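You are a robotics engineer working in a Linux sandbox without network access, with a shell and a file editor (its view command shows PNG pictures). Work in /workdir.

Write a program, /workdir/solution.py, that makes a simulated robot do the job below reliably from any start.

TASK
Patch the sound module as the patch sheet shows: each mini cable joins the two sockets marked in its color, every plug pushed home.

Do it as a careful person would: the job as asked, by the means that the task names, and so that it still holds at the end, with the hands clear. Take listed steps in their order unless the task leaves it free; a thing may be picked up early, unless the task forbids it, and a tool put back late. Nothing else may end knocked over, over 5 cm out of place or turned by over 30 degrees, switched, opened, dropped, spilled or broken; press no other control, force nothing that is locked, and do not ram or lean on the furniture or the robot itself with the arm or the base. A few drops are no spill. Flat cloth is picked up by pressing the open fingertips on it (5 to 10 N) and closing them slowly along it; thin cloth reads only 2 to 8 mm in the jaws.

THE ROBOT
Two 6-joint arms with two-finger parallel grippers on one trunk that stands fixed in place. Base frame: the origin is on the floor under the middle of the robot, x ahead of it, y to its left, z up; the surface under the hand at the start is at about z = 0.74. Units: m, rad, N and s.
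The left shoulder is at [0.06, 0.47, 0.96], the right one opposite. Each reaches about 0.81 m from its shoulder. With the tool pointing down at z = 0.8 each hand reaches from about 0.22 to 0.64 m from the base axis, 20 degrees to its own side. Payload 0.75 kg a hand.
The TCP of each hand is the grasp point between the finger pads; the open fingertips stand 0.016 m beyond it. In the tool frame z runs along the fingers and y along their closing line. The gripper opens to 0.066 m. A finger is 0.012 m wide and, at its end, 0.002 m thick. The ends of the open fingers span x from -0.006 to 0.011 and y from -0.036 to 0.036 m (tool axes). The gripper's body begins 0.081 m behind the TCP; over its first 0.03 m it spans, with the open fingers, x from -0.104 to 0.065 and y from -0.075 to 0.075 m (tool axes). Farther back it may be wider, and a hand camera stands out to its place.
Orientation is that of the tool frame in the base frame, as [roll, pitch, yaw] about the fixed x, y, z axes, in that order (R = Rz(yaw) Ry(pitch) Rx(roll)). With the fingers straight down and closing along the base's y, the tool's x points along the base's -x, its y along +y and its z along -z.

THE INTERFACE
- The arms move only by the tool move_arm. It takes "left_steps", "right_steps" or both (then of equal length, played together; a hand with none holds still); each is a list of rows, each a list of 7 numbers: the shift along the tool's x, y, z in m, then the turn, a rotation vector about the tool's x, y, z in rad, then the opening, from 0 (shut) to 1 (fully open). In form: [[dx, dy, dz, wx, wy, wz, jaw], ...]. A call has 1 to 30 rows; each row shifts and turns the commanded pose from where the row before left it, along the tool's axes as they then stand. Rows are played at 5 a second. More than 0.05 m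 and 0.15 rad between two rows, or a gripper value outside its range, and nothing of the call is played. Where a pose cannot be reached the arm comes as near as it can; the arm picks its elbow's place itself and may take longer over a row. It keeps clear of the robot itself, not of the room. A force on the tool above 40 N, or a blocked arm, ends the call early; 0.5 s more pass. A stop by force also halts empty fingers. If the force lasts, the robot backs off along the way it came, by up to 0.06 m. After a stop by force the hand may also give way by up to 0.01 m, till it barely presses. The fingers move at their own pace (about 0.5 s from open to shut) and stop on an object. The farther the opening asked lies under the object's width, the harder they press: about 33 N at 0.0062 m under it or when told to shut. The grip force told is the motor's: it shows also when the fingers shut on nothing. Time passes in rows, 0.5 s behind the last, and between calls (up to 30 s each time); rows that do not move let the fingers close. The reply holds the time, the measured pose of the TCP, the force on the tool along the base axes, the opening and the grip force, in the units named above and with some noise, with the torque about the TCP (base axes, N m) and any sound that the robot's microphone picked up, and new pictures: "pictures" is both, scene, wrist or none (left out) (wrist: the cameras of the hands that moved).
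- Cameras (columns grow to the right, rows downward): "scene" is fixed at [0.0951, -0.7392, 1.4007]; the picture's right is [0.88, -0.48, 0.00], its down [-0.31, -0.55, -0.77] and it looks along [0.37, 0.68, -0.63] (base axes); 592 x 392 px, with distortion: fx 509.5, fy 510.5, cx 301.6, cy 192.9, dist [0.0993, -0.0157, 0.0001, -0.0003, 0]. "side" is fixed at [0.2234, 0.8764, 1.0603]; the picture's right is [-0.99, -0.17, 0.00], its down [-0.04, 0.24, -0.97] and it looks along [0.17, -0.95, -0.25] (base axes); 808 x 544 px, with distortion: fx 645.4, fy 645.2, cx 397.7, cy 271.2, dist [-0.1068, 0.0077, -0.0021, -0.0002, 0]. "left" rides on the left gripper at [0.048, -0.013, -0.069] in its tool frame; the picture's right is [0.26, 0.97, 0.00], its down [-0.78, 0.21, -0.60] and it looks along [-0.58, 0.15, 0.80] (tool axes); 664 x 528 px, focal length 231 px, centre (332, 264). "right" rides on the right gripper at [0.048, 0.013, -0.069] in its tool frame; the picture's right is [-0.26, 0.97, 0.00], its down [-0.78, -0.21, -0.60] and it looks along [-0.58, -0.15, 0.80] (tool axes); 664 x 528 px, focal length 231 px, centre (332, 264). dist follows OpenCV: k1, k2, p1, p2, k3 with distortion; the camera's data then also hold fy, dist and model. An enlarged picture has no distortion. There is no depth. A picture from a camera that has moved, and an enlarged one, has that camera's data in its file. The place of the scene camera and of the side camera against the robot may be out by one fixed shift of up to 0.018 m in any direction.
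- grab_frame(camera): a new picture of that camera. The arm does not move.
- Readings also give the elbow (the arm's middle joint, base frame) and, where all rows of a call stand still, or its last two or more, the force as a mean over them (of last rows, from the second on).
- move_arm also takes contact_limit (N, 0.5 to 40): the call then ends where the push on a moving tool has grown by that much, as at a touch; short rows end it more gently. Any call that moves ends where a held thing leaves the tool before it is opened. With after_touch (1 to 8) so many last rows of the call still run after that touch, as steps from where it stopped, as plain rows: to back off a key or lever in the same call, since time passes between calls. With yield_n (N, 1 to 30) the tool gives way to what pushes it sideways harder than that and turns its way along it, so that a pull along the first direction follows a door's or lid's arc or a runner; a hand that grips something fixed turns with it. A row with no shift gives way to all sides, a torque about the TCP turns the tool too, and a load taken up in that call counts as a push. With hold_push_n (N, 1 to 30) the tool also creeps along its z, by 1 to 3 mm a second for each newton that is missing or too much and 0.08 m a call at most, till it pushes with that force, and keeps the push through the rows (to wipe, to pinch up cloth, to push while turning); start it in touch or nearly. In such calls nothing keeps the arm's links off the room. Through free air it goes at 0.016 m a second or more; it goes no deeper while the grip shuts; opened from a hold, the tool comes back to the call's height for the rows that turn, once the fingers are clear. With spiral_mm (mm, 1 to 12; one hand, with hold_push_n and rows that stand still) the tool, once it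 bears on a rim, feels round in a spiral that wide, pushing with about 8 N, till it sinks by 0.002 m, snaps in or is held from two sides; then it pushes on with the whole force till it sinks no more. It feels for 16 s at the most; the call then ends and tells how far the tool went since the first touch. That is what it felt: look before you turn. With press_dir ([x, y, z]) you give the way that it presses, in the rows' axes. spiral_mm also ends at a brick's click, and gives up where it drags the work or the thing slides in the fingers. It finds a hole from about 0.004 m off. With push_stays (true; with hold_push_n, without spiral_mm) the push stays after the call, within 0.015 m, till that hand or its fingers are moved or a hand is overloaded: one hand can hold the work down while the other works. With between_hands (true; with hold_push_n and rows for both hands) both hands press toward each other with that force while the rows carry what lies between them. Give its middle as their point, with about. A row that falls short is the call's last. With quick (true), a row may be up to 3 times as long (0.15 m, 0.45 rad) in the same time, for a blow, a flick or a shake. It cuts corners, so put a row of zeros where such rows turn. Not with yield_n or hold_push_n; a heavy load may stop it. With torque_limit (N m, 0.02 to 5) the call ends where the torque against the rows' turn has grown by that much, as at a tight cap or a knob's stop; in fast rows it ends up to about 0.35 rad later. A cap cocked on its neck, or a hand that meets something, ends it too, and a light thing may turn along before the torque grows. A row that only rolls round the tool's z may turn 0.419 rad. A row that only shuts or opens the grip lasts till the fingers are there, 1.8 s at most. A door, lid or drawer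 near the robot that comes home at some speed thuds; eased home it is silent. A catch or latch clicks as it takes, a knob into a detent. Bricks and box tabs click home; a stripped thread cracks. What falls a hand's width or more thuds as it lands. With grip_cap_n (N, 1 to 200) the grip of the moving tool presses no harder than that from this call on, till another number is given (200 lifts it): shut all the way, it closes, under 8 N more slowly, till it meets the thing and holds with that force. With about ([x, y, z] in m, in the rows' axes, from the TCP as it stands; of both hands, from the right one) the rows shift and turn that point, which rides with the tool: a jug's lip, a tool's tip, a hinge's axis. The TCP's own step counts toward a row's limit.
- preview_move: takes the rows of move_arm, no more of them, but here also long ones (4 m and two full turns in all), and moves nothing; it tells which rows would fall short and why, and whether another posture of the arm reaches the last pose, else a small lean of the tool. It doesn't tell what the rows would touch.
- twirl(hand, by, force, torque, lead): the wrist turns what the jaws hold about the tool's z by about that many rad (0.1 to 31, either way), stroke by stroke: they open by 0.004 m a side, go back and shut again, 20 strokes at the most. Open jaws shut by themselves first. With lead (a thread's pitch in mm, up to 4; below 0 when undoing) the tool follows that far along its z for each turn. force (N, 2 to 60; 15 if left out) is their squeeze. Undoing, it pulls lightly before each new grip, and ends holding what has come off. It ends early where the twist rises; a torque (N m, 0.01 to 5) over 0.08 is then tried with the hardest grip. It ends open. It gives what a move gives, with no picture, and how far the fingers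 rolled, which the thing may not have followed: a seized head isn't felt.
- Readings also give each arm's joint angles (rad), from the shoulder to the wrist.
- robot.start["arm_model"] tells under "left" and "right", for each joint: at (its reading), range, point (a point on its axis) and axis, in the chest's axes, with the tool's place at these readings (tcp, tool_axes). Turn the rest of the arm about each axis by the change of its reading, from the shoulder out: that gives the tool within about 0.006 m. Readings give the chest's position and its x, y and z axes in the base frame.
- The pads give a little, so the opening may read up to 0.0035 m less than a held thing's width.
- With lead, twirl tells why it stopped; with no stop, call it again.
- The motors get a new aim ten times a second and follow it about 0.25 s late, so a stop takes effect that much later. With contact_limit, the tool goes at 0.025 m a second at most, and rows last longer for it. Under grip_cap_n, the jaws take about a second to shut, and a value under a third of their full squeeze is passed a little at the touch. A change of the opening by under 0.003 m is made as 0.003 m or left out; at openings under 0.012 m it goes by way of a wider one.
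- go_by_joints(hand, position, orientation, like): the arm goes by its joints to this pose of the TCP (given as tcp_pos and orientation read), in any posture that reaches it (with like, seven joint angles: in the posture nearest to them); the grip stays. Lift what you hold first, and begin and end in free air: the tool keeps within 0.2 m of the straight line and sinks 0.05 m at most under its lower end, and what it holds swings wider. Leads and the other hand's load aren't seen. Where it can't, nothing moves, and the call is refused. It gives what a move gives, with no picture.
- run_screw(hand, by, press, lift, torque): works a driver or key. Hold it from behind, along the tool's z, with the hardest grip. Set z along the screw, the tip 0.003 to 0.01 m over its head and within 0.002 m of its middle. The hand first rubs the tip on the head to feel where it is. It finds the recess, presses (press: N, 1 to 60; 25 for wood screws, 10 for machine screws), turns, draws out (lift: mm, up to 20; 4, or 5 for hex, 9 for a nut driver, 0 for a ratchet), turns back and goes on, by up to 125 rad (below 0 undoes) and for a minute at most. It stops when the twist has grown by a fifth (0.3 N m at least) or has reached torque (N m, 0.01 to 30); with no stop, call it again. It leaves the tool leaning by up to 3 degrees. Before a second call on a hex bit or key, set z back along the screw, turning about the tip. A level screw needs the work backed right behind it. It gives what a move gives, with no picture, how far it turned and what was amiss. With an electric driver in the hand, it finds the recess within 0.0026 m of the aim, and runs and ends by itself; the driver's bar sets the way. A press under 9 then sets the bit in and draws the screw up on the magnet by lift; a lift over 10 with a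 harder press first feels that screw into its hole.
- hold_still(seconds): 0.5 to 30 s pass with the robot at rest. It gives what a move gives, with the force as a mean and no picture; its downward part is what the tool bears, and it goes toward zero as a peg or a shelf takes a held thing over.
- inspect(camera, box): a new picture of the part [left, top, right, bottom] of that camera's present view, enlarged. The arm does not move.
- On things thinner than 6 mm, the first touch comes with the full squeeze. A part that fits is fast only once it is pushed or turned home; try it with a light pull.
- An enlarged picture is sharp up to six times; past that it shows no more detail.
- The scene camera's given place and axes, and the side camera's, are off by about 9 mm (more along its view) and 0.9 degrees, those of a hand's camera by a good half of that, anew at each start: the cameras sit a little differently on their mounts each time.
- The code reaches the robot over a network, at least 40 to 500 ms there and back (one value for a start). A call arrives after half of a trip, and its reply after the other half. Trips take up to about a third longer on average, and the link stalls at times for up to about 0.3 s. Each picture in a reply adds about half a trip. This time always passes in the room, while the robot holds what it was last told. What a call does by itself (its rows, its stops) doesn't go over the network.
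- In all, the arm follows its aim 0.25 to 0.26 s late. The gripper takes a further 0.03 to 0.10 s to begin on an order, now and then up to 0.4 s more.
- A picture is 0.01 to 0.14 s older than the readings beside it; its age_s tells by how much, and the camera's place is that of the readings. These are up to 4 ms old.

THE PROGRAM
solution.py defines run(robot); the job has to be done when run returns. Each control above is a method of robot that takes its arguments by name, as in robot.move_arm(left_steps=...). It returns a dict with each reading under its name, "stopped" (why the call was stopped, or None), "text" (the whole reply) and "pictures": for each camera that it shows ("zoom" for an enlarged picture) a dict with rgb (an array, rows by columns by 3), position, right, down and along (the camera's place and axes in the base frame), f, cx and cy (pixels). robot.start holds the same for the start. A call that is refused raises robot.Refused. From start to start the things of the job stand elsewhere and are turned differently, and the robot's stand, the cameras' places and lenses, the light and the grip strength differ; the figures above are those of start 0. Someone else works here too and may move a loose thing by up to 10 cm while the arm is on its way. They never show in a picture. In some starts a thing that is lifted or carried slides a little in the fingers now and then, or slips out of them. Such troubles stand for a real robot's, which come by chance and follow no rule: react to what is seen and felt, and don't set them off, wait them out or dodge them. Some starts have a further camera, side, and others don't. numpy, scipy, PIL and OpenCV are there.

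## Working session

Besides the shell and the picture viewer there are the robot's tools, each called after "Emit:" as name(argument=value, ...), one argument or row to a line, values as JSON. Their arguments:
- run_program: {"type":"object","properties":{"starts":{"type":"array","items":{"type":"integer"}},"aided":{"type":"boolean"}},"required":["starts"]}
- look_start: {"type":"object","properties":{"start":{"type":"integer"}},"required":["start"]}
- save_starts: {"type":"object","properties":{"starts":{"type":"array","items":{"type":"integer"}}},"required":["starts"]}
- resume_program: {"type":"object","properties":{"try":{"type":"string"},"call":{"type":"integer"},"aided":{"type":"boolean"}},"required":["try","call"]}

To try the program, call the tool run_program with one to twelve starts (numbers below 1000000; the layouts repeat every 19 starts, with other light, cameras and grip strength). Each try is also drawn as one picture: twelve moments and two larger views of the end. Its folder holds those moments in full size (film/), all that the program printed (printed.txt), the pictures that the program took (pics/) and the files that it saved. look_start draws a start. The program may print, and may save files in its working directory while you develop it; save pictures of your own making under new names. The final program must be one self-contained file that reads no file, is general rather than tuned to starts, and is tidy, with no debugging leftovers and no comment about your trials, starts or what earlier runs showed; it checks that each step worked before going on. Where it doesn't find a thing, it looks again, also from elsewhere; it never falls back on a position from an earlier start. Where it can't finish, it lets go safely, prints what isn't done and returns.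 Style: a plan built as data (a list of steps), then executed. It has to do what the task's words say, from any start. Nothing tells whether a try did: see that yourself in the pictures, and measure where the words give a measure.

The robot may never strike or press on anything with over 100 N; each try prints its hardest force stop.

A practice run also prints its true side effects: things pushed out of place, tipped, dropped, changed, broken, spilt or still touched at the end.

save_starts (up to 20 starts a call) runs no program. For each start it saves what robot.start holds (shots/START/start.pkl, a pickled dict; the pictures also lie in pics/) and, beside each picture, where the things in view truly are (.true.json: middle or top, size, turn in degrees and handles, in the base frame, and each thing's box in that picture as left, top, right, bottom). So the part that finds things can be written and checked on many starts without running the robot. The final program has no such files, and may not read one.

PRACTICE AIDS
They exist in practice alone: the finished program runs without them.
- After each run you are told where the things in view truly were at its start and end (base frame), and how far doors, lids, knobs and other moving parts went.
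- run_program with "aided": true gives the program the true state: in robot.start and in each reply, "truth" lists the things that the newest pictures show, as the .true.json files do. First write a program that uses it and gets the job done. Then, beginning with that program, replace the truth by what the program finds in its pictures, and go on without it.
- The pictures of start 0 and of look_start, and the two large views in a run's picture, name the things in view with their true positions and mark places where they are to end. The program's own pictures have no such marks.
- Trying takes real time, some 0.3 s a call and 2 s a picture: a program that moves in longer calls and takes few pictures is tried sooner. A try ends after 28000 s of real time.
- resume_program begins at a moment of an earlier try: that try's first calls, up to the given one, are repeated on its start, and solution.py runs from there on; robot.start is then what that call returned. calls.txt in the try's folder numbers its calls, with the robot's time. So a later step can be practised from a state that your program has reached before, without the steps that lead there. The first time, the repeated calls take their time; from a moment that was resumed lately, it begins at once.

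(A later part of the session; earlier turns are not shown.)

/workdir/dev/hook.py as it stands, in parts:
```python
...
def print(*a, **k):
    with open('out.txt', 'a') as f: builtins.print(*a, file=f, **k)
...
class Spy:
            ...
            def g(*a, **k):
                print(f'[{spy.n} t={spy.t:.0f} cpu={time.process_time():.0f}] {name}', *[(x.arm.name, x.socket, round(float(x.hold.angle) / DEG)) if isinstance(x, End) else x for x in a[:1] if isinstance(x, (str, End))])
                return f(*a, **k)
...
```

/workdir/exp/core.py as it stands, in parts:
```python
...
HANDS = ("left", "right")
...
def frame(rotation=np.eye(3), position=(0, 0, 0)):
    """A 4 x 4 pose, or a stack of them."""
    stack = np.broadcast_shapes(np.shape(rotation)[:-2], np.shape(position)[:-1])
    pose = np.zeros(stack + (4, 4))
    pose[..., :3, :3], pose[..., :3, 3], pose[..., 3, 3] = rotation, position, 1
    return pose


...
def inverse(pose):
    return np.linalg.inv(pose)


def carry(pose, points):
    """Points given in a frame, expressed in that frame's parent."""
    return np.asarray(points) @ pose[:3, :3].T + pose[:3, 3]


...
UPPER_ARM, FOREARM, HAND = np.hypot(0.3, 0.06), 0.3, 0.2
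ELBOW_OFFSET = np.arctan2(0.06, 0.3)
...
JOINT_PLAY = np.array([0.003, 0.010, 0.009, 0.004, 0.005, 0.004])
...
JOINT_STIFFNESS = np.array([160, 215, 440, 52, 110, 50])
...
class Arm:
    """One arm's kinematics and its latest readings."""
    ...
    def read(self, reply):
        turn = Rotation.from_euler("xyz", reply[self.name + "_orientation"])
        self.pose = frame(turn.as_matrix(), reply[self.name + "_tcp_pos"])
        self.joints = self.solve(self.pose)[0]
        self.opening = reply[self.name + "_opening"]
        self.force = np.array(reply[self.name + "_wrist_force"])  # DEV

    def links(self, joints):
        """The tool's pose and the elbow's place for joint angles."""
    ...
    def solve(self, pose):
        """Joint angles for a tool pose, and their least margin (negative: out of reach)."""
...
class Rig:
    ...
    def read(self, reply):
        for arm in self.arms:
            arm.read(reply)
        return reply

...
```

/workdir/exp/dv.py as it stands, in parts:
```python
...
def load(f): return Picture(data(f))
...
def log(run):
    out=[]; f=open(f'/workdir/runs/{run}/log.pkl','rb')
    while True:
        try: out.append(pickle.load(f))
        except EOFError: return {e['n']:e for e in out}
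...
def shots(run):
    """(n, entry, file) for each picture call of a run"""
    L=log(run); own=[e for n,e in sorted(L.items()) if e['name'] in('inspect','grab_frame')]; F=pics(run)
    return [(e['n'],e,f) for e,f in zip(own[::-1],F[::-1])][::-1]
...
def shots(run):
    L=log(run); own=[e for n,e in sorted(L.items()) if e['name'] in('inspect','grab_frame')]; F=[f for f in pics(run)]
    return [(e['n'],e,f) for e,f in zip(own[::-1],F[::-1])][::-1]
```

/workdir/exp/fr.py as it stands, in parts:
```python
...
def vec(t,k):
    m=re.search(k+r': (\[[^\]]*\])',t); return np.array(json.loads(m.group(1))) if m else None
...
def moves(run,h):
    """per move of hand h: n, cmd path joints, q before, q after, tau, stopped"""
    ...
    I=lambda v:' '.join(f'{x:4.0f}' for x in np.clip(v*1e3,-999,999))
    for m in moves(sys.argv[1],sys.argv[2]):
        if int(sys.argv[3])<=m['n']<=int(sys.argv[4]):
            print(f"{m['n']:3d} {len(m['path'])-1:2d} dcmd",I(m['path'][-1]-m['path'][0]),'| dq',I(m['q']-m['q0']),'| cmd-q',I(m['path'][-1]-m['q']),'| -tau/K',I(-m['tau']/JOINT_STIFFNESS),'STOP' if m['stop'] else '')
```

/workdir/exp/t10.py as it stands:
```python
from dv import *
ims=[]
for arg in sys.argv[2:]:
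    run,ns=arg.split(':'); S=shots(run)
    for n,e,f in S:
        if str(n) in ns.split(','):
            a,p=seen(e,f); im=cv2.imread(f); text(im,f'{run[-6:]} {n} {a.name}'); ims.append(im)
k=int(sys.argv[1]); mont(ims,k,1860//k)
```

View /workdir/v/a.png

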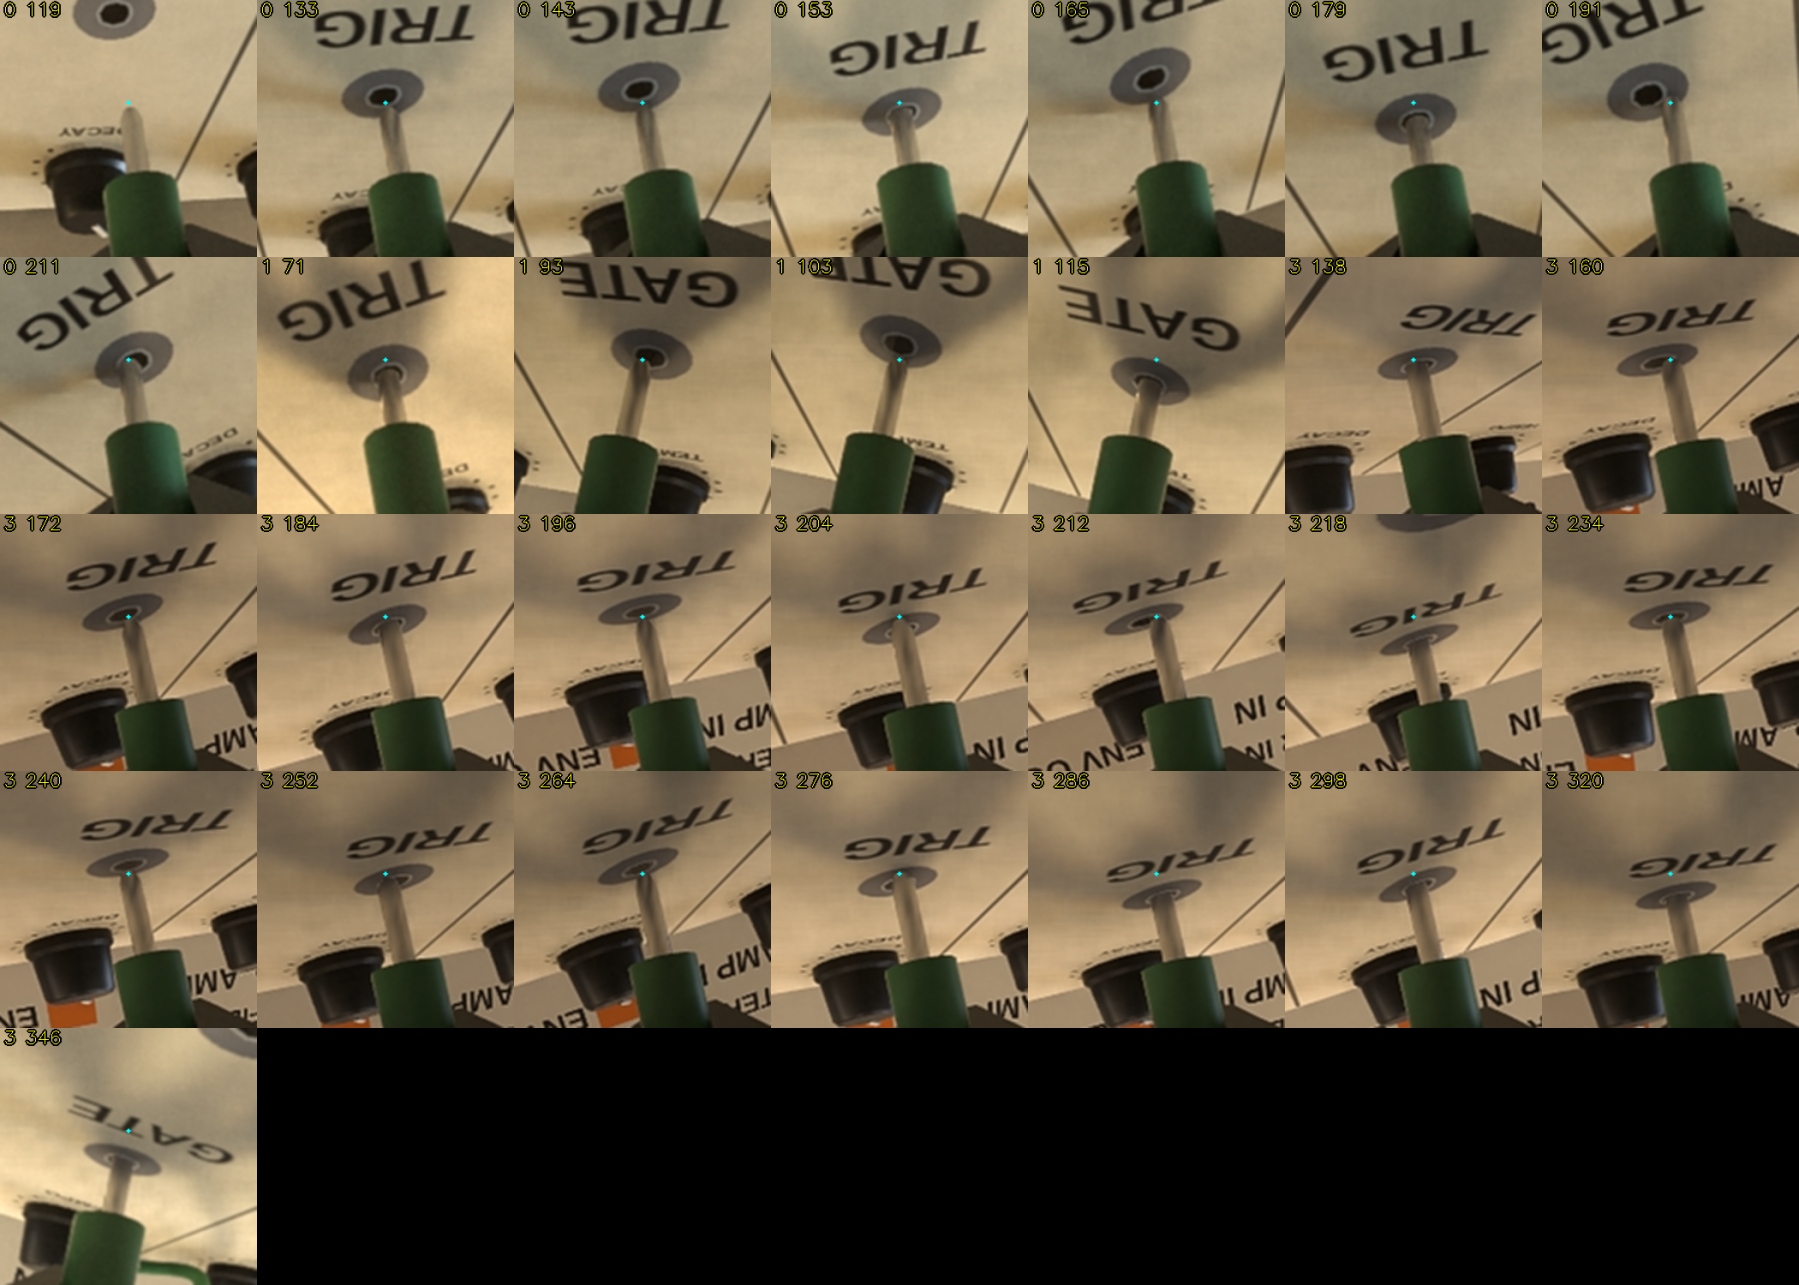

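```bash
cd /workdir/exp && python3 fr.py 024_start0 right 115 166; echo; python3 fr.py 024_start3 right 52 90
```

```text
116 24 dcmd  350  310  668 -999 -480  394 | dq  351  262  699 -999 -488  385 | cmd-q    7   21  -15   -7   -6    2 | -tau/K    4    1   -3   -5  -10   -1 
118  5 dcmd -103  203 -259  122  -37 -190 | dq  -97  207 -262  118  -34 -197 | cmd-q    1   17  -13   -3   -8    9 | -tau/K    5    1   -3   -2  -11   -0 
120  2 dcmd    7   41   -5   -8   -3    4 | dq    3   29   -9   -3   -4    2 | cmd-q    5   29   -9   -7   -7   11 | -tau/K    1   15   -1    1  -12    2 
122  2 dcmd  -15  -61   36   22  -38    7 | dq   -9   -9   18   17  -34    7 | cmd-q   -1  -23    9   -2  -12   11 | -tau/K   -8    2    5    4   11    1 
124  1 dcmd   -3  -24   15  -12   -8    8 | dq   -3  -18   10    5   -4    1 | cmd-q   -1  -29   14  -18  -16   18 | -tau/K   -6   -4    3    1    9    0 
126  2 dcmd    3   -0   -9  -41  -13   43 | dq   -1   -2    3  -38  -22   36 | cmd-q    2  -27    3  -21   -8   24 | -tau/K    3   -5   -0    0    1   -0 
128  2 dcmd   -1    0    3   -6   10   24 | dq   -0   -1    1  -15   -0   33 | cmd-q    2  -25    4  -12    3   15 | -tau/K   -7   -3    3    1   10   -0 
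130  2 dcmd   -0    0    1  -17   -3   33 | dq    0   -2    1  -13    4   31 | cmd-q    1  -24    4  -15   -4   17 | -tau/K   -2   -3    3    3    8    0 
132  5 dcmd    0   76   -1    1   -1   -2 | dq   -0   21    1  -16   -5   12 | cmd-q    2   31    2    1   -1    3 | -tau/K   -0   27    6    9    0   -0 
134  5 dcmd   -0  -74    4  -13   -5    8 | dq    0  -15    1   -1    2    2 | cmd-q    2  -28    5  -11   -8   10 | -tau/K   -3   -8   -1   -1    4    1 
136  2 dcmd    0    0    1  -33  -10   45 | dq   -1   -5    4  -25  -13   33 | cmd-q    3  -23    1  -19   -5   22 | -tau/K   -8   -3    2    2    7    1 
138  2 dcmd   -1    0    4   37   11   -2 | dq   -1   -1    7   16    5   13 | cmd-q    3  -22   -2    2    2    7 | -tau/K   -1   -3    2    3    7    0 
140  2 dcmd   -1    0    7  -46  -15   51 | dq   -1   -1    3  -28   -9   40 | cmd-q    2  -21    2  -16   -4   18 | -tau/K   -7   -5    1   -1    6    0 
142  5 dcmd   -1   71    1    1   -0   -2 | dq    0   19    0  -11   -1    1 | cmd-q    1   31    3   -4   -4   15 | -tau/K    0   28    6   11   -1    1 
144  5 dcmd    0  -82    3   -9   -1    2 | dq   -0  -22   -1   -4    1    8 | cmd-q    2  -29    6   -9   -7    8 | -tau/K   -5   -8   -0   -2    5    1 
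146  2 dcmd   -0    0   -1   93   14  -62 | dq   -0   -5    5   79    8  -51 | cmd-q    2  -24    1    5    0   -2 | -tau/K   -5   -5    0   -1    6    0 
148  2 dcmd   -0    0    5  -33   -3   47 | dq   -1   -2    1  -17    0   31 | cmd-q    2  -23    4  -11   -3   13 | -tau/K   -3   -0    3    3    7    0 
150  2 dcmd   -1    0    1   15   -0    9 | dq    0    0    1    7    1   15 | cmd-q    1  -23    4   -2   -5    8 | -tau/K   -3   -1    3    3    7    0 
152  5 dcmd    0   72   -1   -8   -0    2 | dq    0   20    4  -11   -6    9 | cmd-q    1   30   -2   -0    1    1 | -tau/K    1   15    5    8    3   -1 
154  5 dcmd    0  -75    7  -12   -7   11 | dq   -0  -17    3   -6   -3    6 | cmd-q    2  -28    2   -6   -3    6 | -tau/K   -5   -8    0   -2    6   -0 
156  2 dcmd   -0    0    3 -105  -21  112 | dq   -1   -0   -2  -85  -16   90 | cmd-q    2  -27    7  -26   -7   28 | -tau/K   -3   -4    2    1    6   -1 
158  2 dcmd   -1   -0   -2   34   21   17 | dq   -2   -2    3   19    7   26 | cmd-q    4  -26    3  -12    6   18 | -tau/K   -4   -5    1   -0    6    0 
160  2 dcmd   -2    0    3    1   -3   32 | dq    0   -1   -0    4    5   30 | cmd-q    2  -25    5  -15   -2   19 | -tau/K   -2   -4    2    1    6   -0 
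162  2 dcmd    0   -0   -0    7    3   26 | dq    0   -1    3   -9    1   43 | cmd-q    2  -25    2    1   -1    3 | -tau/K   -3   -1    4    3    8   -1 
164  5 dcmd    0   78    1  -14   -4    9 | dq   -0   23   -0   -7    1    2 | cmd-q    2   31    3   -6   -5   10 | -tau/K    3   21    2    5   -6    0 
166  4 dcmd   39    9 -203  240  285 -369 | dq   35   19 -178  229  271 -357 | cmd-q    6   20  -22    5    9   -2 | -tau/K    7    1   -3   -2  -11   -0 

 53 20 dcmd  107  429  235 -983 -136 -478 | dq  108  432  220 -971 -131 -485 | cmd-q    6    7   13   -8   -5    3 | -tau/K    1    5    1   -0    0   -1 
 55  4 dcmd    1  289 -425   85  118  -51 | dq    3  291 -421   77  127  -51 | cmd-q    5    4    9   -0  -14    2 | -tau/K   -0   -0   -2    0   -7    1 
 57  2 dcmd    9   15   62  -60  -81   47 | dq    7   20   34  -49  -64   45 | cmd-q    6   -1   37  -12  -30    5 | -tau/K    2    8    3    1    5   -0 
 59  2 dcmd   -2   -0   -8  -16  -10   27 | dq    1    0    6  -21  -15   27 | cmd-q    3   -1   23   -7  -25    5 | -tau/K    3    1   -2    1   -6   -0 
 61  2 dcmd    1    0    5  -10  -10   13 | dq   -1    0    2    0   -2   -1 | cmd-q    5   -1   27  -18  -32   19 | -tau/K    1   -1   -4   -1  -11   -0 
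 63  2 dcmd   -1    0    2   -1   -3   -0 | dq   -0    1    2   -0  -21   -0 | cmd-q    4   -2   26  -18  -15   19 | -tau/K    1    8    4    1    6   -0 
 65  2 dcmd   -0    0    2   18   15   -7 | dq   -0    1   12    4    9    8 | cmd-q    4   -2   16   -4   -9    4 | -tau/K   -2    3    2    1    6    1 
 67  5 dcmd   -0  -47   14   -1  -12    0 | dq    0   -6    6    3   -0    2 | cmd-q    4  -44   24   -7  -20    3 | -tau/K   -4   -5    3   -1   10   -0 
 69  5 dcmd    0   73    2    0    1   -0 | dq   -2    4    3   -1   -6   -9 | cmd-q    5   25   23   -6  -13   11 | -tau/K    6   27    4    5   -3    1 
 71  5 dcmd   -1  -76    7   -0   -7   -0 | dq   -0   -6    7    2   -7    3 | cmd-q    4  -45   23   -8  -14    8 | -tau/K   -3   -1    3    1    9    1 
 73  5 dcmd   -0   -2    7   -0   -6    0 | dq   -1   -2    1    4    0   -3 | cmd-q    5  -45   28  -11  -21   11 | -tau/K   -3   -2    3    0    9    1 
 75  5 dcmd   -1   -1    1    0    0   -0 | dq    0   -2    3   -2   -3    1 | cmd-q    4  -44   27  -10  -18    9 | -tau/K   -5   -2    3   -1    8    1 
 77  5 dcmd    0   -1    2   -0   -2    0 | dq    0   -2    6   -1   -2    2 | cmd-q    4  -43   23   -8  -18    7 | -tau/K    0   -3    3    0   10   -0 
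 79  5 dcmd    0   -3    6   -0   -2    0 | dq   -0   -3    5    1    0   -1 | cmd-q    4  -43   24  -10  -20    8 | -tau/K   -0   -2    3    0    8   -0 
 81  5 dcmd   -1   73    1    0    2   -0 | dq    0    7   -0   -3   -8    3 | cmd-q    4   22   26   -6  -11    5 | -tau/K   -5   28    5   -2    2   -1 
 83  5 dcmd    0  -73    3   -0  -10    0 | dq   -0   -5    5   -0   -5   -2 | cmd-q    4  -46   24   -7  -15    7 | -tau/K   -4   -0    4   -1   12   -0 
 85  5 dcmd   -0   -2    5   -0   -5    0 | dq   -1   -4    6    7   -1   -5 | cmd-q    5  -44   23  -14  -19   12 | -tau/K   -0    2    5    0   13   -1 
 87  5 dcmd   -1   -2    5    1   -1   -2 | dq   -0   -4    9    1   -7   -2 | cmd-q    4  -43   20  -13  -13   13 | -tau/K   -3   -5    2   -0    7    1 
 89  5 dcmd   -0   -4    9    0   -7   -2 | dq    0   -2    5   -2   -3    3 | cmd-q    4  -45   23  -10  -17    8 | -tau/K    2   -4    3    0    9   -1 
```

```bash
cd /workdir/exp && python3 - <<'EOF'
import re
s=open('fr.py').read()
s=s.replace("    for m in moves(sys.argv[1],sys.argv[2]):","    L=log(sys.argv[1])\n    for m in moves(sys.argv[1],sys.argv[2]):")
s=s.replace("""'| -tau/K',I(-m['tau']/JOINT_STIFFNESS),""","""'| belief',I([a for a in L.get(m['n']+1,L[m['n']])['arms'] if a['name']==sys.argv[2]][0]['lead']),'| tau/K',I(-m['tau']/JOINT_STIFFNESS)[:14],""")
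open('fr.py','w').write(s)
EOF
python3 fr.py 024_start0 right 100 134; echo; python3 fr.py 024_start3 right 25 69;
```

```text
116 24 dcmd  350  310  668 -999 -480  394 | dq  351  262  699 -999 -488  385 | cmd-q    7   21  -15   -7   -6    2 | belief    3   -1   -9    1    3   -4 | tau/K    4    1   -3 
118  5 dcmd -103  203 -259  122  -37 -190 | dq  -97  207 -262  118  -34 -197 | cmd-q    1   17  -13   -3   -8    9 | belief   -3   -7   -1    1   -3    4 | tau/K    5    1   -3 
120  2 dcmd    7   41   -5   -8   -3    4 | dq    3   29   -9   -3   -4    2 | cmd-q    5   29   -9   -7   -7   11 | belief    1    4    5   -4   -2    4 | tau/K    1   15   -1 
122  2 dcmd  -15  -61   36   22  -38    7 | dq   -9   -9   18   17  -34    7 | cmd-q   -1  -23    9   -2  -12   11 | belief   -3  -24    9    4   -5    2 | tau/K   -8    2    5 
124  1 dcmd   -3  -24   15  -12   -8    8 | dq   -3  -18   10    5   -4    1 | cmd-q   -1  -29   14  -18  -16   18 | belief   -3  -24    9   -4   -5    4 | tau/K   -6   -4    3 
126  2 dcmd    3   -0   -9  -41  -13   43 | dq   -1   -2    3  -38  -22   36 | cmd-q    2  -27    3  -21   -8   24 | belief    1  -22   -3   -6    3    9 | tau/K    3   -5   -0 
128  2 dcmd   -1    0    3   -6   10   24 | dq   -0   -1    1  -15   -0   33 | cmd-q    2  -25    4  -12    3   15 | belief    0  -20   -1    3   14    1 | tau/K   -7   -3    3 
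130  2 dcmd   -0    0    1  -17   -3   33 | dq    0   -2    1  -13    4   31 | cmd-q    1  -24    4  -15   -4   17 | belief   -0  -19   -1    0    7    2 | tau/K   -2   -3    3 
132  5 dcmd    0   76   -1    1   -1   -2 | dq   -0   21    1  -16   -5   12 | cmd-q    2   31    2    1   -1    3 | belief    0   35   -1   16   10  -10 | tau/K   -0   27    6 
134  5 dcmd   -0  -74    4  -13   -5    8 | dq    0  -15    1   -1    2    2 | cmd-q    2  -28    5  -11   -8   10 | belief   -0  -23   -1    5    3   -6 | tau/K   -3   -8   -1 

 26  7 dcmd -363  232 -313  999   31 -587 | dq -364  231 -318  999   29 -586 | cmd-q    5   12   -1    9   -8   -5 | belief    2    9    2    4   -5    1 | tau/K   -2   -0   -3 
 28  2 dcmd   42  111  -92  -36  -35   43 | dq   37  111  -94  -19  -24   36 | cmd-q   10   12    2   -9  -19    2 | belief    3    9    6   -4   -5    4 | tau/K   -0   -1   -3 
 30  2 dcmd   -7  -50   17   -2   15    3 | dq    0   -5   -3  -12   10    5 | cmd-q    3  -33   22    1  -14   -0 | belief   -3  -23    9    4    1    2 | tau/K    1   -3    2 
 32  1 dcmd    6  -13   12   -9    4    3 | dq   -0  -14   18   -2   -0    4 | cmd-q    9  -32   16   -6   -9   -1 | belief    3  -22    3   -3    5    1 | tau/K    6   -0    4 
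 34  1 dcmd   -0   -0    0    0   -0   -0 | dq    3   -3    3   -9    2    6 | cmd-q    6  -29   12    3  -11   -7 | belief   -0  -18   -0    6    3   -5 | tau/K    2    0    1 
 37  3 dcmd  -24  -83  -83  -59  147   81 | dq  -21  -85  -63  -52  136   68 | cmd-q    3  -27   -8   -5    1    6 | belief   -3  -14   -9   -0    5    4 | tau/K   -0   -6   -2 
 38 30 dcmd   16  -49  -55  371 -281  872 | dq   11  -85  -60  363 -280  882 | cmd-q    7    9   -3    3   -0   -4 | belief    1   21   -5    4    4   -4 | tau/K   -4    0   -3 
 53 20 dcmd  107  429  235 -983 -136 -478 | dq  108  432  220 -971 -131 -485 | cmd-q    6    7   13   -8   -5    3 | belief    2   18    9   -2   -0   -4 | tau/K    1    5    1 
 55  4 dcmd    1  289 -425   85  118  -51 | dq    3  291 -421   77  127  -51 | cmd-q    5    4    9   -0  -14    2 | belief    1   16    4    4   -5   -2 | tau/K   -0   -0   -2 
 57  2 dcmd    9   15   62  -60  -81   47 | dq    7   20   34  -49  -64   45 | cmd-q    6   -1   37  -12  -30    5 | belief    2   10    9   -4   -5   -1 | tau/K    2    8    3 
 59  2 dcmd   -2   -0   -8  -16  -10   27 | dq    1    0    6  -21  -15   27 | cmd-q    3   -1   23   -7  -25    5 | belief   -1   10   -6    1    1   -2 | tau/K    3    1   -2 
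 61  2 dcmd    1    0    5  -10  -10   13 | dq   -1    0    2    0   -2   -1 | cmd-q    5   -1   27  -18  -32   19 | belief    1   10   -2   -9   -7   12 | tau/K    1   -1   -4 
 63  2 dcmd   -1    0    2   -1   -3   -0 | dq   -0    1    2   -0  -21   -0 | cmd-q    4   -2   26  -18  -15   19 | belief    0    9   -2   -9   10   12 | tau/K    1    8    4 
 65  2 dcmd   -0    0    2   18   15   -7 | dq   -0    1   12    4    9    8 | cmd-q    4   -2   16   -4   -9    4 | belief    0    9  -12    5   16   -2 | tau/K   -2    3    2 
 67  5 dcmd   -0  -47   14   -1  -12    0 | dq    0   -6    6    3   -0    2 | cmd-q    4  -44   24   -7  -20    3 | belief   -0  -32   -6    1    5   -4 | tau/K   -4   -5    3 
 69  5 dcmd    0   73    2    0    1   -0 | dq   -2    4    3   -1   -6   -9 | cmd-q    5   25   23   -6  -13   11 | belief    2   35   -3    3   11    5 | tau/K    6   27    4 
```

```bash
cd /workdir/exp && cat > t20.py <<'EOF'
from fr import *
# collect moves with a flag for "free" (no contact)
D=[]
for run in sorted(glob.glob('/workdir/runs/02[34]_start*')):
    run=run.split('/')[-1]; L=log(run)
    for h in HANDS:
        M=[]
        for m in moves(run,h):
            a=m['arm']; e=L[m['n']]; g=[x for x in e['arms'] if x['name']==h][0]['grip']; T=a.links(m['q'])[0]; T0=a.links(m['q0'])[0]
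            ps=e['panel_seen']; h1=h0=1
            if g and ps is not None and T[2,3]<.88:
                h1=carry(inverse(ps)@T,g['plug'][:3,3])[2]; h0=carry(inverse(ps)@T0,g['plug'][:3,3])[2]
            free=not m['stop'] and h1>0.003 and T[2,3]>0.775
            M.append(dict(n=m['n'],path=m['path'],q0=m['q0'],q=m['q'],free=free,stop=m['stop'],low=h1<.06,tau=m['tau']))
        D.append((run,h,M))
pickle.dump(D,open('moves.pkl','wb'))
np.set_printoptions(precision=0,suppress=True,linewidth=200)
for run,h,M in D:
    out=[]
    for j in range(6):
        up,dn=[],[]
        for m in M:
            d=m['path'][-1,j]-m['path'][max(0,len(m['path'])-4),j]; dq=m['q'][j]-m['q0'][j]
            if m['free'] and m['low'] and abs(dq)>.006 and d*dq>0 and abs(d)>.004: (up if d>0 else dn).append((m['path'][-1,j]-m['q'][j])*1e3)
        f=lambda v: f'{np.median(v):4.0f}±{np.std(v):2.0f}' if v else '   --  '
        out.append(f(dn)+'..'+f(up))
    if sum(m['low'] for m in M)>5: print(run,h[0],' | '.join(out))
EOF
python3 t20.py
```

```text
023_start2 r   -6± 0..   4± 0 |    --  ..  13± 0 |   -4± 0..  14± 0 |   20± 0..  37± 0 |  -11± 5..   --   |  -27± 0..  -5± 0
023_start3 l   -4± 0..   1± 1 |  -27± 0..  15± 4 |   -4± 3..  15± 0 |    --  ..  17± 3 |    2± 2..   5± 4 |  -16± 3..   --  
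023_start3 r   -3± 1..   2± 0 |  -36± 0..  11± 3 |   -9± 7..   5± 6 |   -9±10..   3± 5 |   -4± 3..  -0± 5 |   -2± 5..   4± 8
024_start0 r   -0± 1..   6± 0 |  -29± 3..  19± 5 |  -13± 9..   8± 9 |   -7± 7..   1± 4 |   -7± 5..  -0± 5 |   -1± 6..   9± 7
024_start1 l   -3± 0..   2± 0 |  -20± 1..  26± 3 |  -26±14.. -17± 0 |  -35± 0.. -25± 4 |    2± 0..  14± 5 |   25± 4..  31± 5
024_start1 r    7± 1..  15± 0 |  -47± 0.. -13± 1 |    1± 3..   --   |  -11± 5..  -1± 4 |   -7± 2..  -1± 1 |   11± 6..  19± 8
024_start3 l   -6± 0..  -0± 0 |  -22± 0..   7± 0 |    3± 2..  11± 0 |   -3± 3..   0± 6 |   -9± 0..   2± 2 |  -13± 4..   --  
024_start3 r    2± 2..   6± 1 |  -41± 3..   7± 4 |    9± 7..  18±10 |  -28±16.. -18±16 |   -7± 9..   0± 5 |   18±17..  29±14
```

```bash
cd /workdir/exp && cat > t21.py <<'EOF'
from dv import *
D=pickle.load(open('moves.pkl','rb'))
def playof(q,P,Lp): 
    reach = UPPER_ARM * np.sin(q[1] + ELBOW_OFFSET) + FOREARM * np.sin(q[1] + q[2]); return P+np.array([0,Lp,0,0,0,0])*reach
def run(mode,P=JOINT_PLAY,Lp=.027,w=0.3,gain=1.0,thr=0.0):
    E=[]
    for r,h,M in D:
        b=np.zeros(6)
        for m in M:
            play=playof(m['q'],P,Lp); path=m['path']
            def model(off):
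                y=m['q0']+0*off
                for u in path: y=np.clip(y,u-off-play,u-off+play)
                return y
            pred=model(b)
            if m['free'] and m['low'] and abs(path[-1]-path[0]).max()<.25: E.append(m['q']-pred)
            lead=path[-1]-b-m['q']
            if m['stop']: b=np.zeros(6); continue
            if mode=='clip': b=b+lead-lead.clip(-play,play)
            elif mode=='fit' and m['free']:
                offs=np.linspace(-.05,.05,101)[:,None]
                k=((abs(model(b+offs)-m['q'])-thr).clip(0)+w*abs(offs)).argmin(0); big=abs(path[-1]-path[0]).max()>.1
                b=b+offs[k,0]*(1 if big else gain)
    E=np.array(E)*1e3
    return f'n={len(E)} mean abs {abs(E).mean(0).round(1)} rms {np.sqrt((E**2).mean(0)).round(1)}'
print('clip',run('clip'))
for gain in (1,.7,.5,.3):
  for thr in (0,.002): print('fit',gain,thr,run('fit',gain=gain,thr=thr))
for s in (.5,.75,1.25,1.5,2): print('scale',s,run('fit',P=JOINT_PLAY*s,Lp=.027*s,gain=.6))
EOF
python3 t21.py
```

```text
clip n=196 mean abs [1.1 4.  4.  6.2 4.  7. ] rms [1.7 6.2 6.1 8.2 5.3 9.3]
fit 1 0 n=196 mean abs [1.  2.7 3.2 6.4 4.4 7.1] rms [1.5 3.8 4.6 8.4 5.8 9.4]
fit 1 0.002 n=196 mean abs [1.  2.4 3.2 6.  3.9 6.7] rms [1.4 3.4 4.6 8.  5.3 8.9]
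fit 0.7 0 n=196 mean abs [1.  2.5 3.2 6.1 4.1 6.6] rms [1.5 3.6 4.7 7.9 5.4 8.8]
fit 0.7 0.002 n=196 mean abs [1.  2.3 3.2 5.7 3.8 6.4] rms [1.4 3.3 4.7 7.7 5.1 8.5]
fit 0.5 0 n=196 mean abs [0.9 2.4 3.3 6.  4.  6.4] rms [1.4 3.4 4.9 7.8 5.4 8.5]
fit 0.5 0.002 n=196 mean abs [1.  2.3 3.4 5.8 3.8 6.3] rms [1.4 3.3 4.9 7.7 5.1 8.3]
fit 0.3 0 n=196 mean abs [1.  2.4 3.5 6.  3.9 6.5] rms [1.5 3.3 5.2 7.9 5.3 8.6]
fit 0.3 0.002 n=196 mean abs [1.  2.2 3.6 5.9 3.8 6.3] rms [1.4 3.2 5.3 7.8 5.1 8.3]
scale 0.5 n=196 mean abs [1.1 4.8 3.8 6.2 4.  6.8] rms [1.6 8.4 5.8 8.4 5.6 9. ]
scale 0.75 n=196 mean abs [1.  3.  3.4 6.  3.9 6.6] rms [1.5 4.7 5.1 8.  5.3 8.8]
scale 1.25 n=196 mean abs [1.  3.5 3.4 6.1 4.3 6.5] rms [1.6 5.9 4.9 7.9 5.7 8.6]
scale 1.5 n=196 mean abs [1.2 5.  3.7 6.1 4.6 6.5] rms [1.8 9.2 5.4 8.  6.2 8.7]
scale 2 n=196 mean abs [1.4 6.7 4.2 6.7 5.4 6.8] rms [ 2.4 12.7  6.6  8.6  7.3  9.1]
```

```bash
cd /workdir/exp && cat > t22.py <<'EOF'
from fr import *
np.set_printoptions(precision=1,suppress=True,linewidth=200)
run,h,n0,n1=sys.argv[1],sys.argv[2],int(sys.argv[3]),int(sys.argv[4])
st=pickle.load(open(f'/workdir/runs/{run}/start.pkl','rb')); a=Arm(h,st); ref=None
for n,e in sorted(log(run).items()):
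    if not n0<=n<=n1: continue
    t=e['text']; raw=vec(t,h+'_joint angles')
    if raw is None: continue
    pose=frame(Rotation.from_euler('xyz',vec(t,h+'_orientation')).as_matrix(),vec(t,h+'_tcp_pos')); q=a.solve(pose)[0]
    if ref is None: ref=raw,q,pose
    print(n,e['name'],h+'_steps' in e['kw'],round(e['t'],1),(raw-ref[0])*1e3,(q-ref[1])*1e3,(pose-ref[2])[:3,3]*1e3)
EOF
python3 t22.py 024_start0 left 118 150; python3 - <<'EOF'
import sys; sys.path.insert(0,'/workdir/exp')
from dv import *
L=log('024_start0'); print(L[127]['text']); print(L[126]['text'])
EOF
```

```text
118 move_arm False 134.1 [0. 0. 0. 0. 0. 0. 0.] [0. 0. 0. 0. 0. 0.] [0. 0. 0.]
120 move_arm False 135.4 [0. 2. 0. 0. 0. 0. 0.] [ 0.   1.7  0.8 -0.2  0.4  0.3] [-0.2  0.3 -1.2]
122 move_arm False 136.8 [0. 2. 0. 2. 0. 0. 0.] [ 1.   1.3  2.2 -2.7 -2.2  3.9] [-0.4  0.5 -1.7]
124 move_arm False 137.9 [0. 3. 0. 2. 0. 0. 2.] [ 1.2  2.   2.3 -1.8 -2.6  2.9] [-0.3  0.5 -2. ]
126 move_arm False 139.4 [0. 3. 0. 2. 0. 0. 2.] [ 0.4  2.9  2.  -0.6 -0.4  1.1] [-0.4  0.6 -2.3]
128 move_arm False 140.7 [-2.  3.  0.  3. -1.  0.  2.] [ 0.6  3.1  1.2 -4.8  0.6  4.3] [-0.5  0.7 -2.5]
130 move_arm False 142.1 [-2.  3.  0.  3. -1. -2.  2.] [ 0.9  3.3  2.2 -3.5 -0.2  2.8] [-0.5  0.9 -2.8]
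132 move_arm False 144.0 [-2.  3.  0.  3. -1. -2.  2.] [ 0.9  4.   2.6 -1.9 -0.2  2.4] [-0.5  1.  -3.2]
134 move_arm False 146.0 [-2.  5.  0.  3. -1. -2.  2.] [ 1.1  4.3  3.3 -0.7 -0.8  1. ] [-0.5  1.1 -3.5]
136 move_arm False 147.4 [-2.  5.  0.  3. -1. -2.  2.] [ 1.9  4.2  3.  -4.9 -1.9  5.8] [-0.5  1.2 -3.7]
138 move_arm False 148.7 [-2.  5.  0.  3. -1. -2.  2.] [ 1.9  3.8  4.5 -3.5 -2.4  4.2] [-0.7  1.4 -3.9]
140 move_arm False 150.1 [-2.  5.  0.  5. -1. -2.  2.] [ 1.6  4.2  4.2 -3.1 -1.1  3.6] [-0.7  1.5 -4. ]
142 move_arm False 152.0 [-2.  5.  0.  5. -1. -2.  2.] [ 2.1  4.2  5.3 -1.8 -2.7  2.9] [-0.7  1.6 -4.3]
144 move_arm False 154.0 [-2.  5.  0.  5. -1. -2.  2.] [ 2.2  4.8  5.2 -1.2 -3.1  2.4] [-0.6  1.6 -4.5]
146 move_arm False 155.4 [-2.  5.  0.  5. -1. -2.  2.] [ 2.4  4.8  5.7 -0.7 -3.4  1.9] [-0.6  1.7 -4.6]
148 move_arm False 156.8 [-2.  7.  0.  5. -1. -2.  2.] [ 2.4  4.9  5.8 -0.3 -3.5  1.4] [-0.6  1.7 -4.7]
150 move_arm False 158.1 [-2.  7.  0.  5. -1. -2.  2.] [ 2.6  5.3  5.4 -2.2 -3.6  3.1] [-0.6  1.7 -4.9]
1.46 times; it has an f, cx and cy of its own
time: 139.4
left_tcp_pos: [0.4939, 0.1565, 0.9247]
left_orientation: [-3.14, 0.829, 3.054]
left_wrist_force: [-0.6, -0.2, 1.2]
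left_moment: [0.06, 0.02, 0.08]
left_opening: 0.0095
left_finger_force: 33.2
left_joint angles: [0.808, 0.361, 0.0, 1.772, -1.051, 0.592, 1.503]
left_elbow: [0.172, 0.3532, 1.2201]
right_tcp_pos: [0.473, 0.0162, 0.8322]
right_orientation: [-3.138, 0.768, -2.731]
right_wrist_force: [2.2, 1.5, -2.0]
right_moment: [-0.04, 0.02, -0.03]
right_opening: 0.0095
right_finger_force: 32.7
right_joint angles: [0.986, 0.805, 0.0, 1.288, -0.846, 0.532, 1.21]
right_elbow: [0.202, -0.255, 1.125]
right joints allow a turn about the tool's z of: [1.745, -4.189]
chest position: [0.0, 0.0001, 0.9601]
chest axes: [[1.0, 0.0, 0.0], [0.0, 1.0, 0.0], [0.0, 0.0, 1.0]]
```

```bash
cd /workdir/exp && python3 - <<'EOF'
from dv import *
for r in range(4):
    print(r,[ (n,e['kw']['camera'][0]) for n,e,f in shots(f'024_start{r}') if (r==0 and 27<n<116) or (r==1 and 148<n<200) or (r==2 and 21<n<62) or (r==3 and n>384)])
EOF
python3 t10.py 6 024_start0:33,35,37,41,53,83,85,87,97,99 024_start2:41,43,45,47,56,58 024_start1:155,157,159,168,170 024_start3:392; ls ../runs/024_start2/film
```

```text
0 [(28, 'l'), (31, 'r'), (33, 'r'), (35, 'r'), (37, 'r'), (39, 'r'), (41, 'r'), (43, 'r'), (45, 'r'), (47, 'r'), (49, 'r'), (51, 'r'), (53, 'r'), (57, 'l'), (60, 'l'), (63, 'r'), (65, 'r'), (67, 'r'), (69, 'r'), (71, 'r'), (73, 'r'), (75, 'r'), (77, 'r'), (78, 'l'), (85, 'l'), (87, 'l'), (89, 'l'), (92, 'r'), (93, 'r'), (97, 'l'), (99, 'l'), (101, 'l'), (103, 'l'), (105, 'l'), (107, 'l'), (109, 'l'), (111, 'l'), (113, 'l'), (115, 'l')]
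1 [(149, 'l'), (156, 'l'), (158, 'l'), (160, 'l'), (162, 'r'), (163, 'r'), (166, 'l'), (168, 'l'), (170, 'l'), (173, 'r'), (174, 'r'), (177, 'l'), (179, 'l'), (181, 'l'), (184, 'r'), (185, 'r'), (188, 'l'), (190, 'l'), (192, 'l'), (194, 'l'), (196, 'l'), (198, 'l')]
2 [(22, 'l'), (25, 'r'), (27, 'r'), (29, 'r'), (31, 'r'), (33, 'r'), (35, 'r'), (36, 'l'), (42, 'l'), (44, 'l'), (46, 'l'), (48, 'l'), (51, 'r'), (52, 'r'), (55, 'l'), (57, 'l'), (59, 'l')]
3 [(385, 'r'), (386, 'l'), (392, 'l'), (394, 'l'), (396, 'r')]
00_0s.png
01_13s.png
02_27s.png
03_39s.png
04_52s.png
05_65s.png
06_89s.png
07_99s.png
08_115s.png
09_128s.png
10_144s.png
11_154s.png
```

```bash
cd /workdir/exp && python3 t10.py 6 024_start0:31,33,35,53,85,89,97,99,101 024_start2:42,44,48,55,59 024_start1:156,158,160,166,170,181,190 024_start3:392,394
```

```text
(no output)
```

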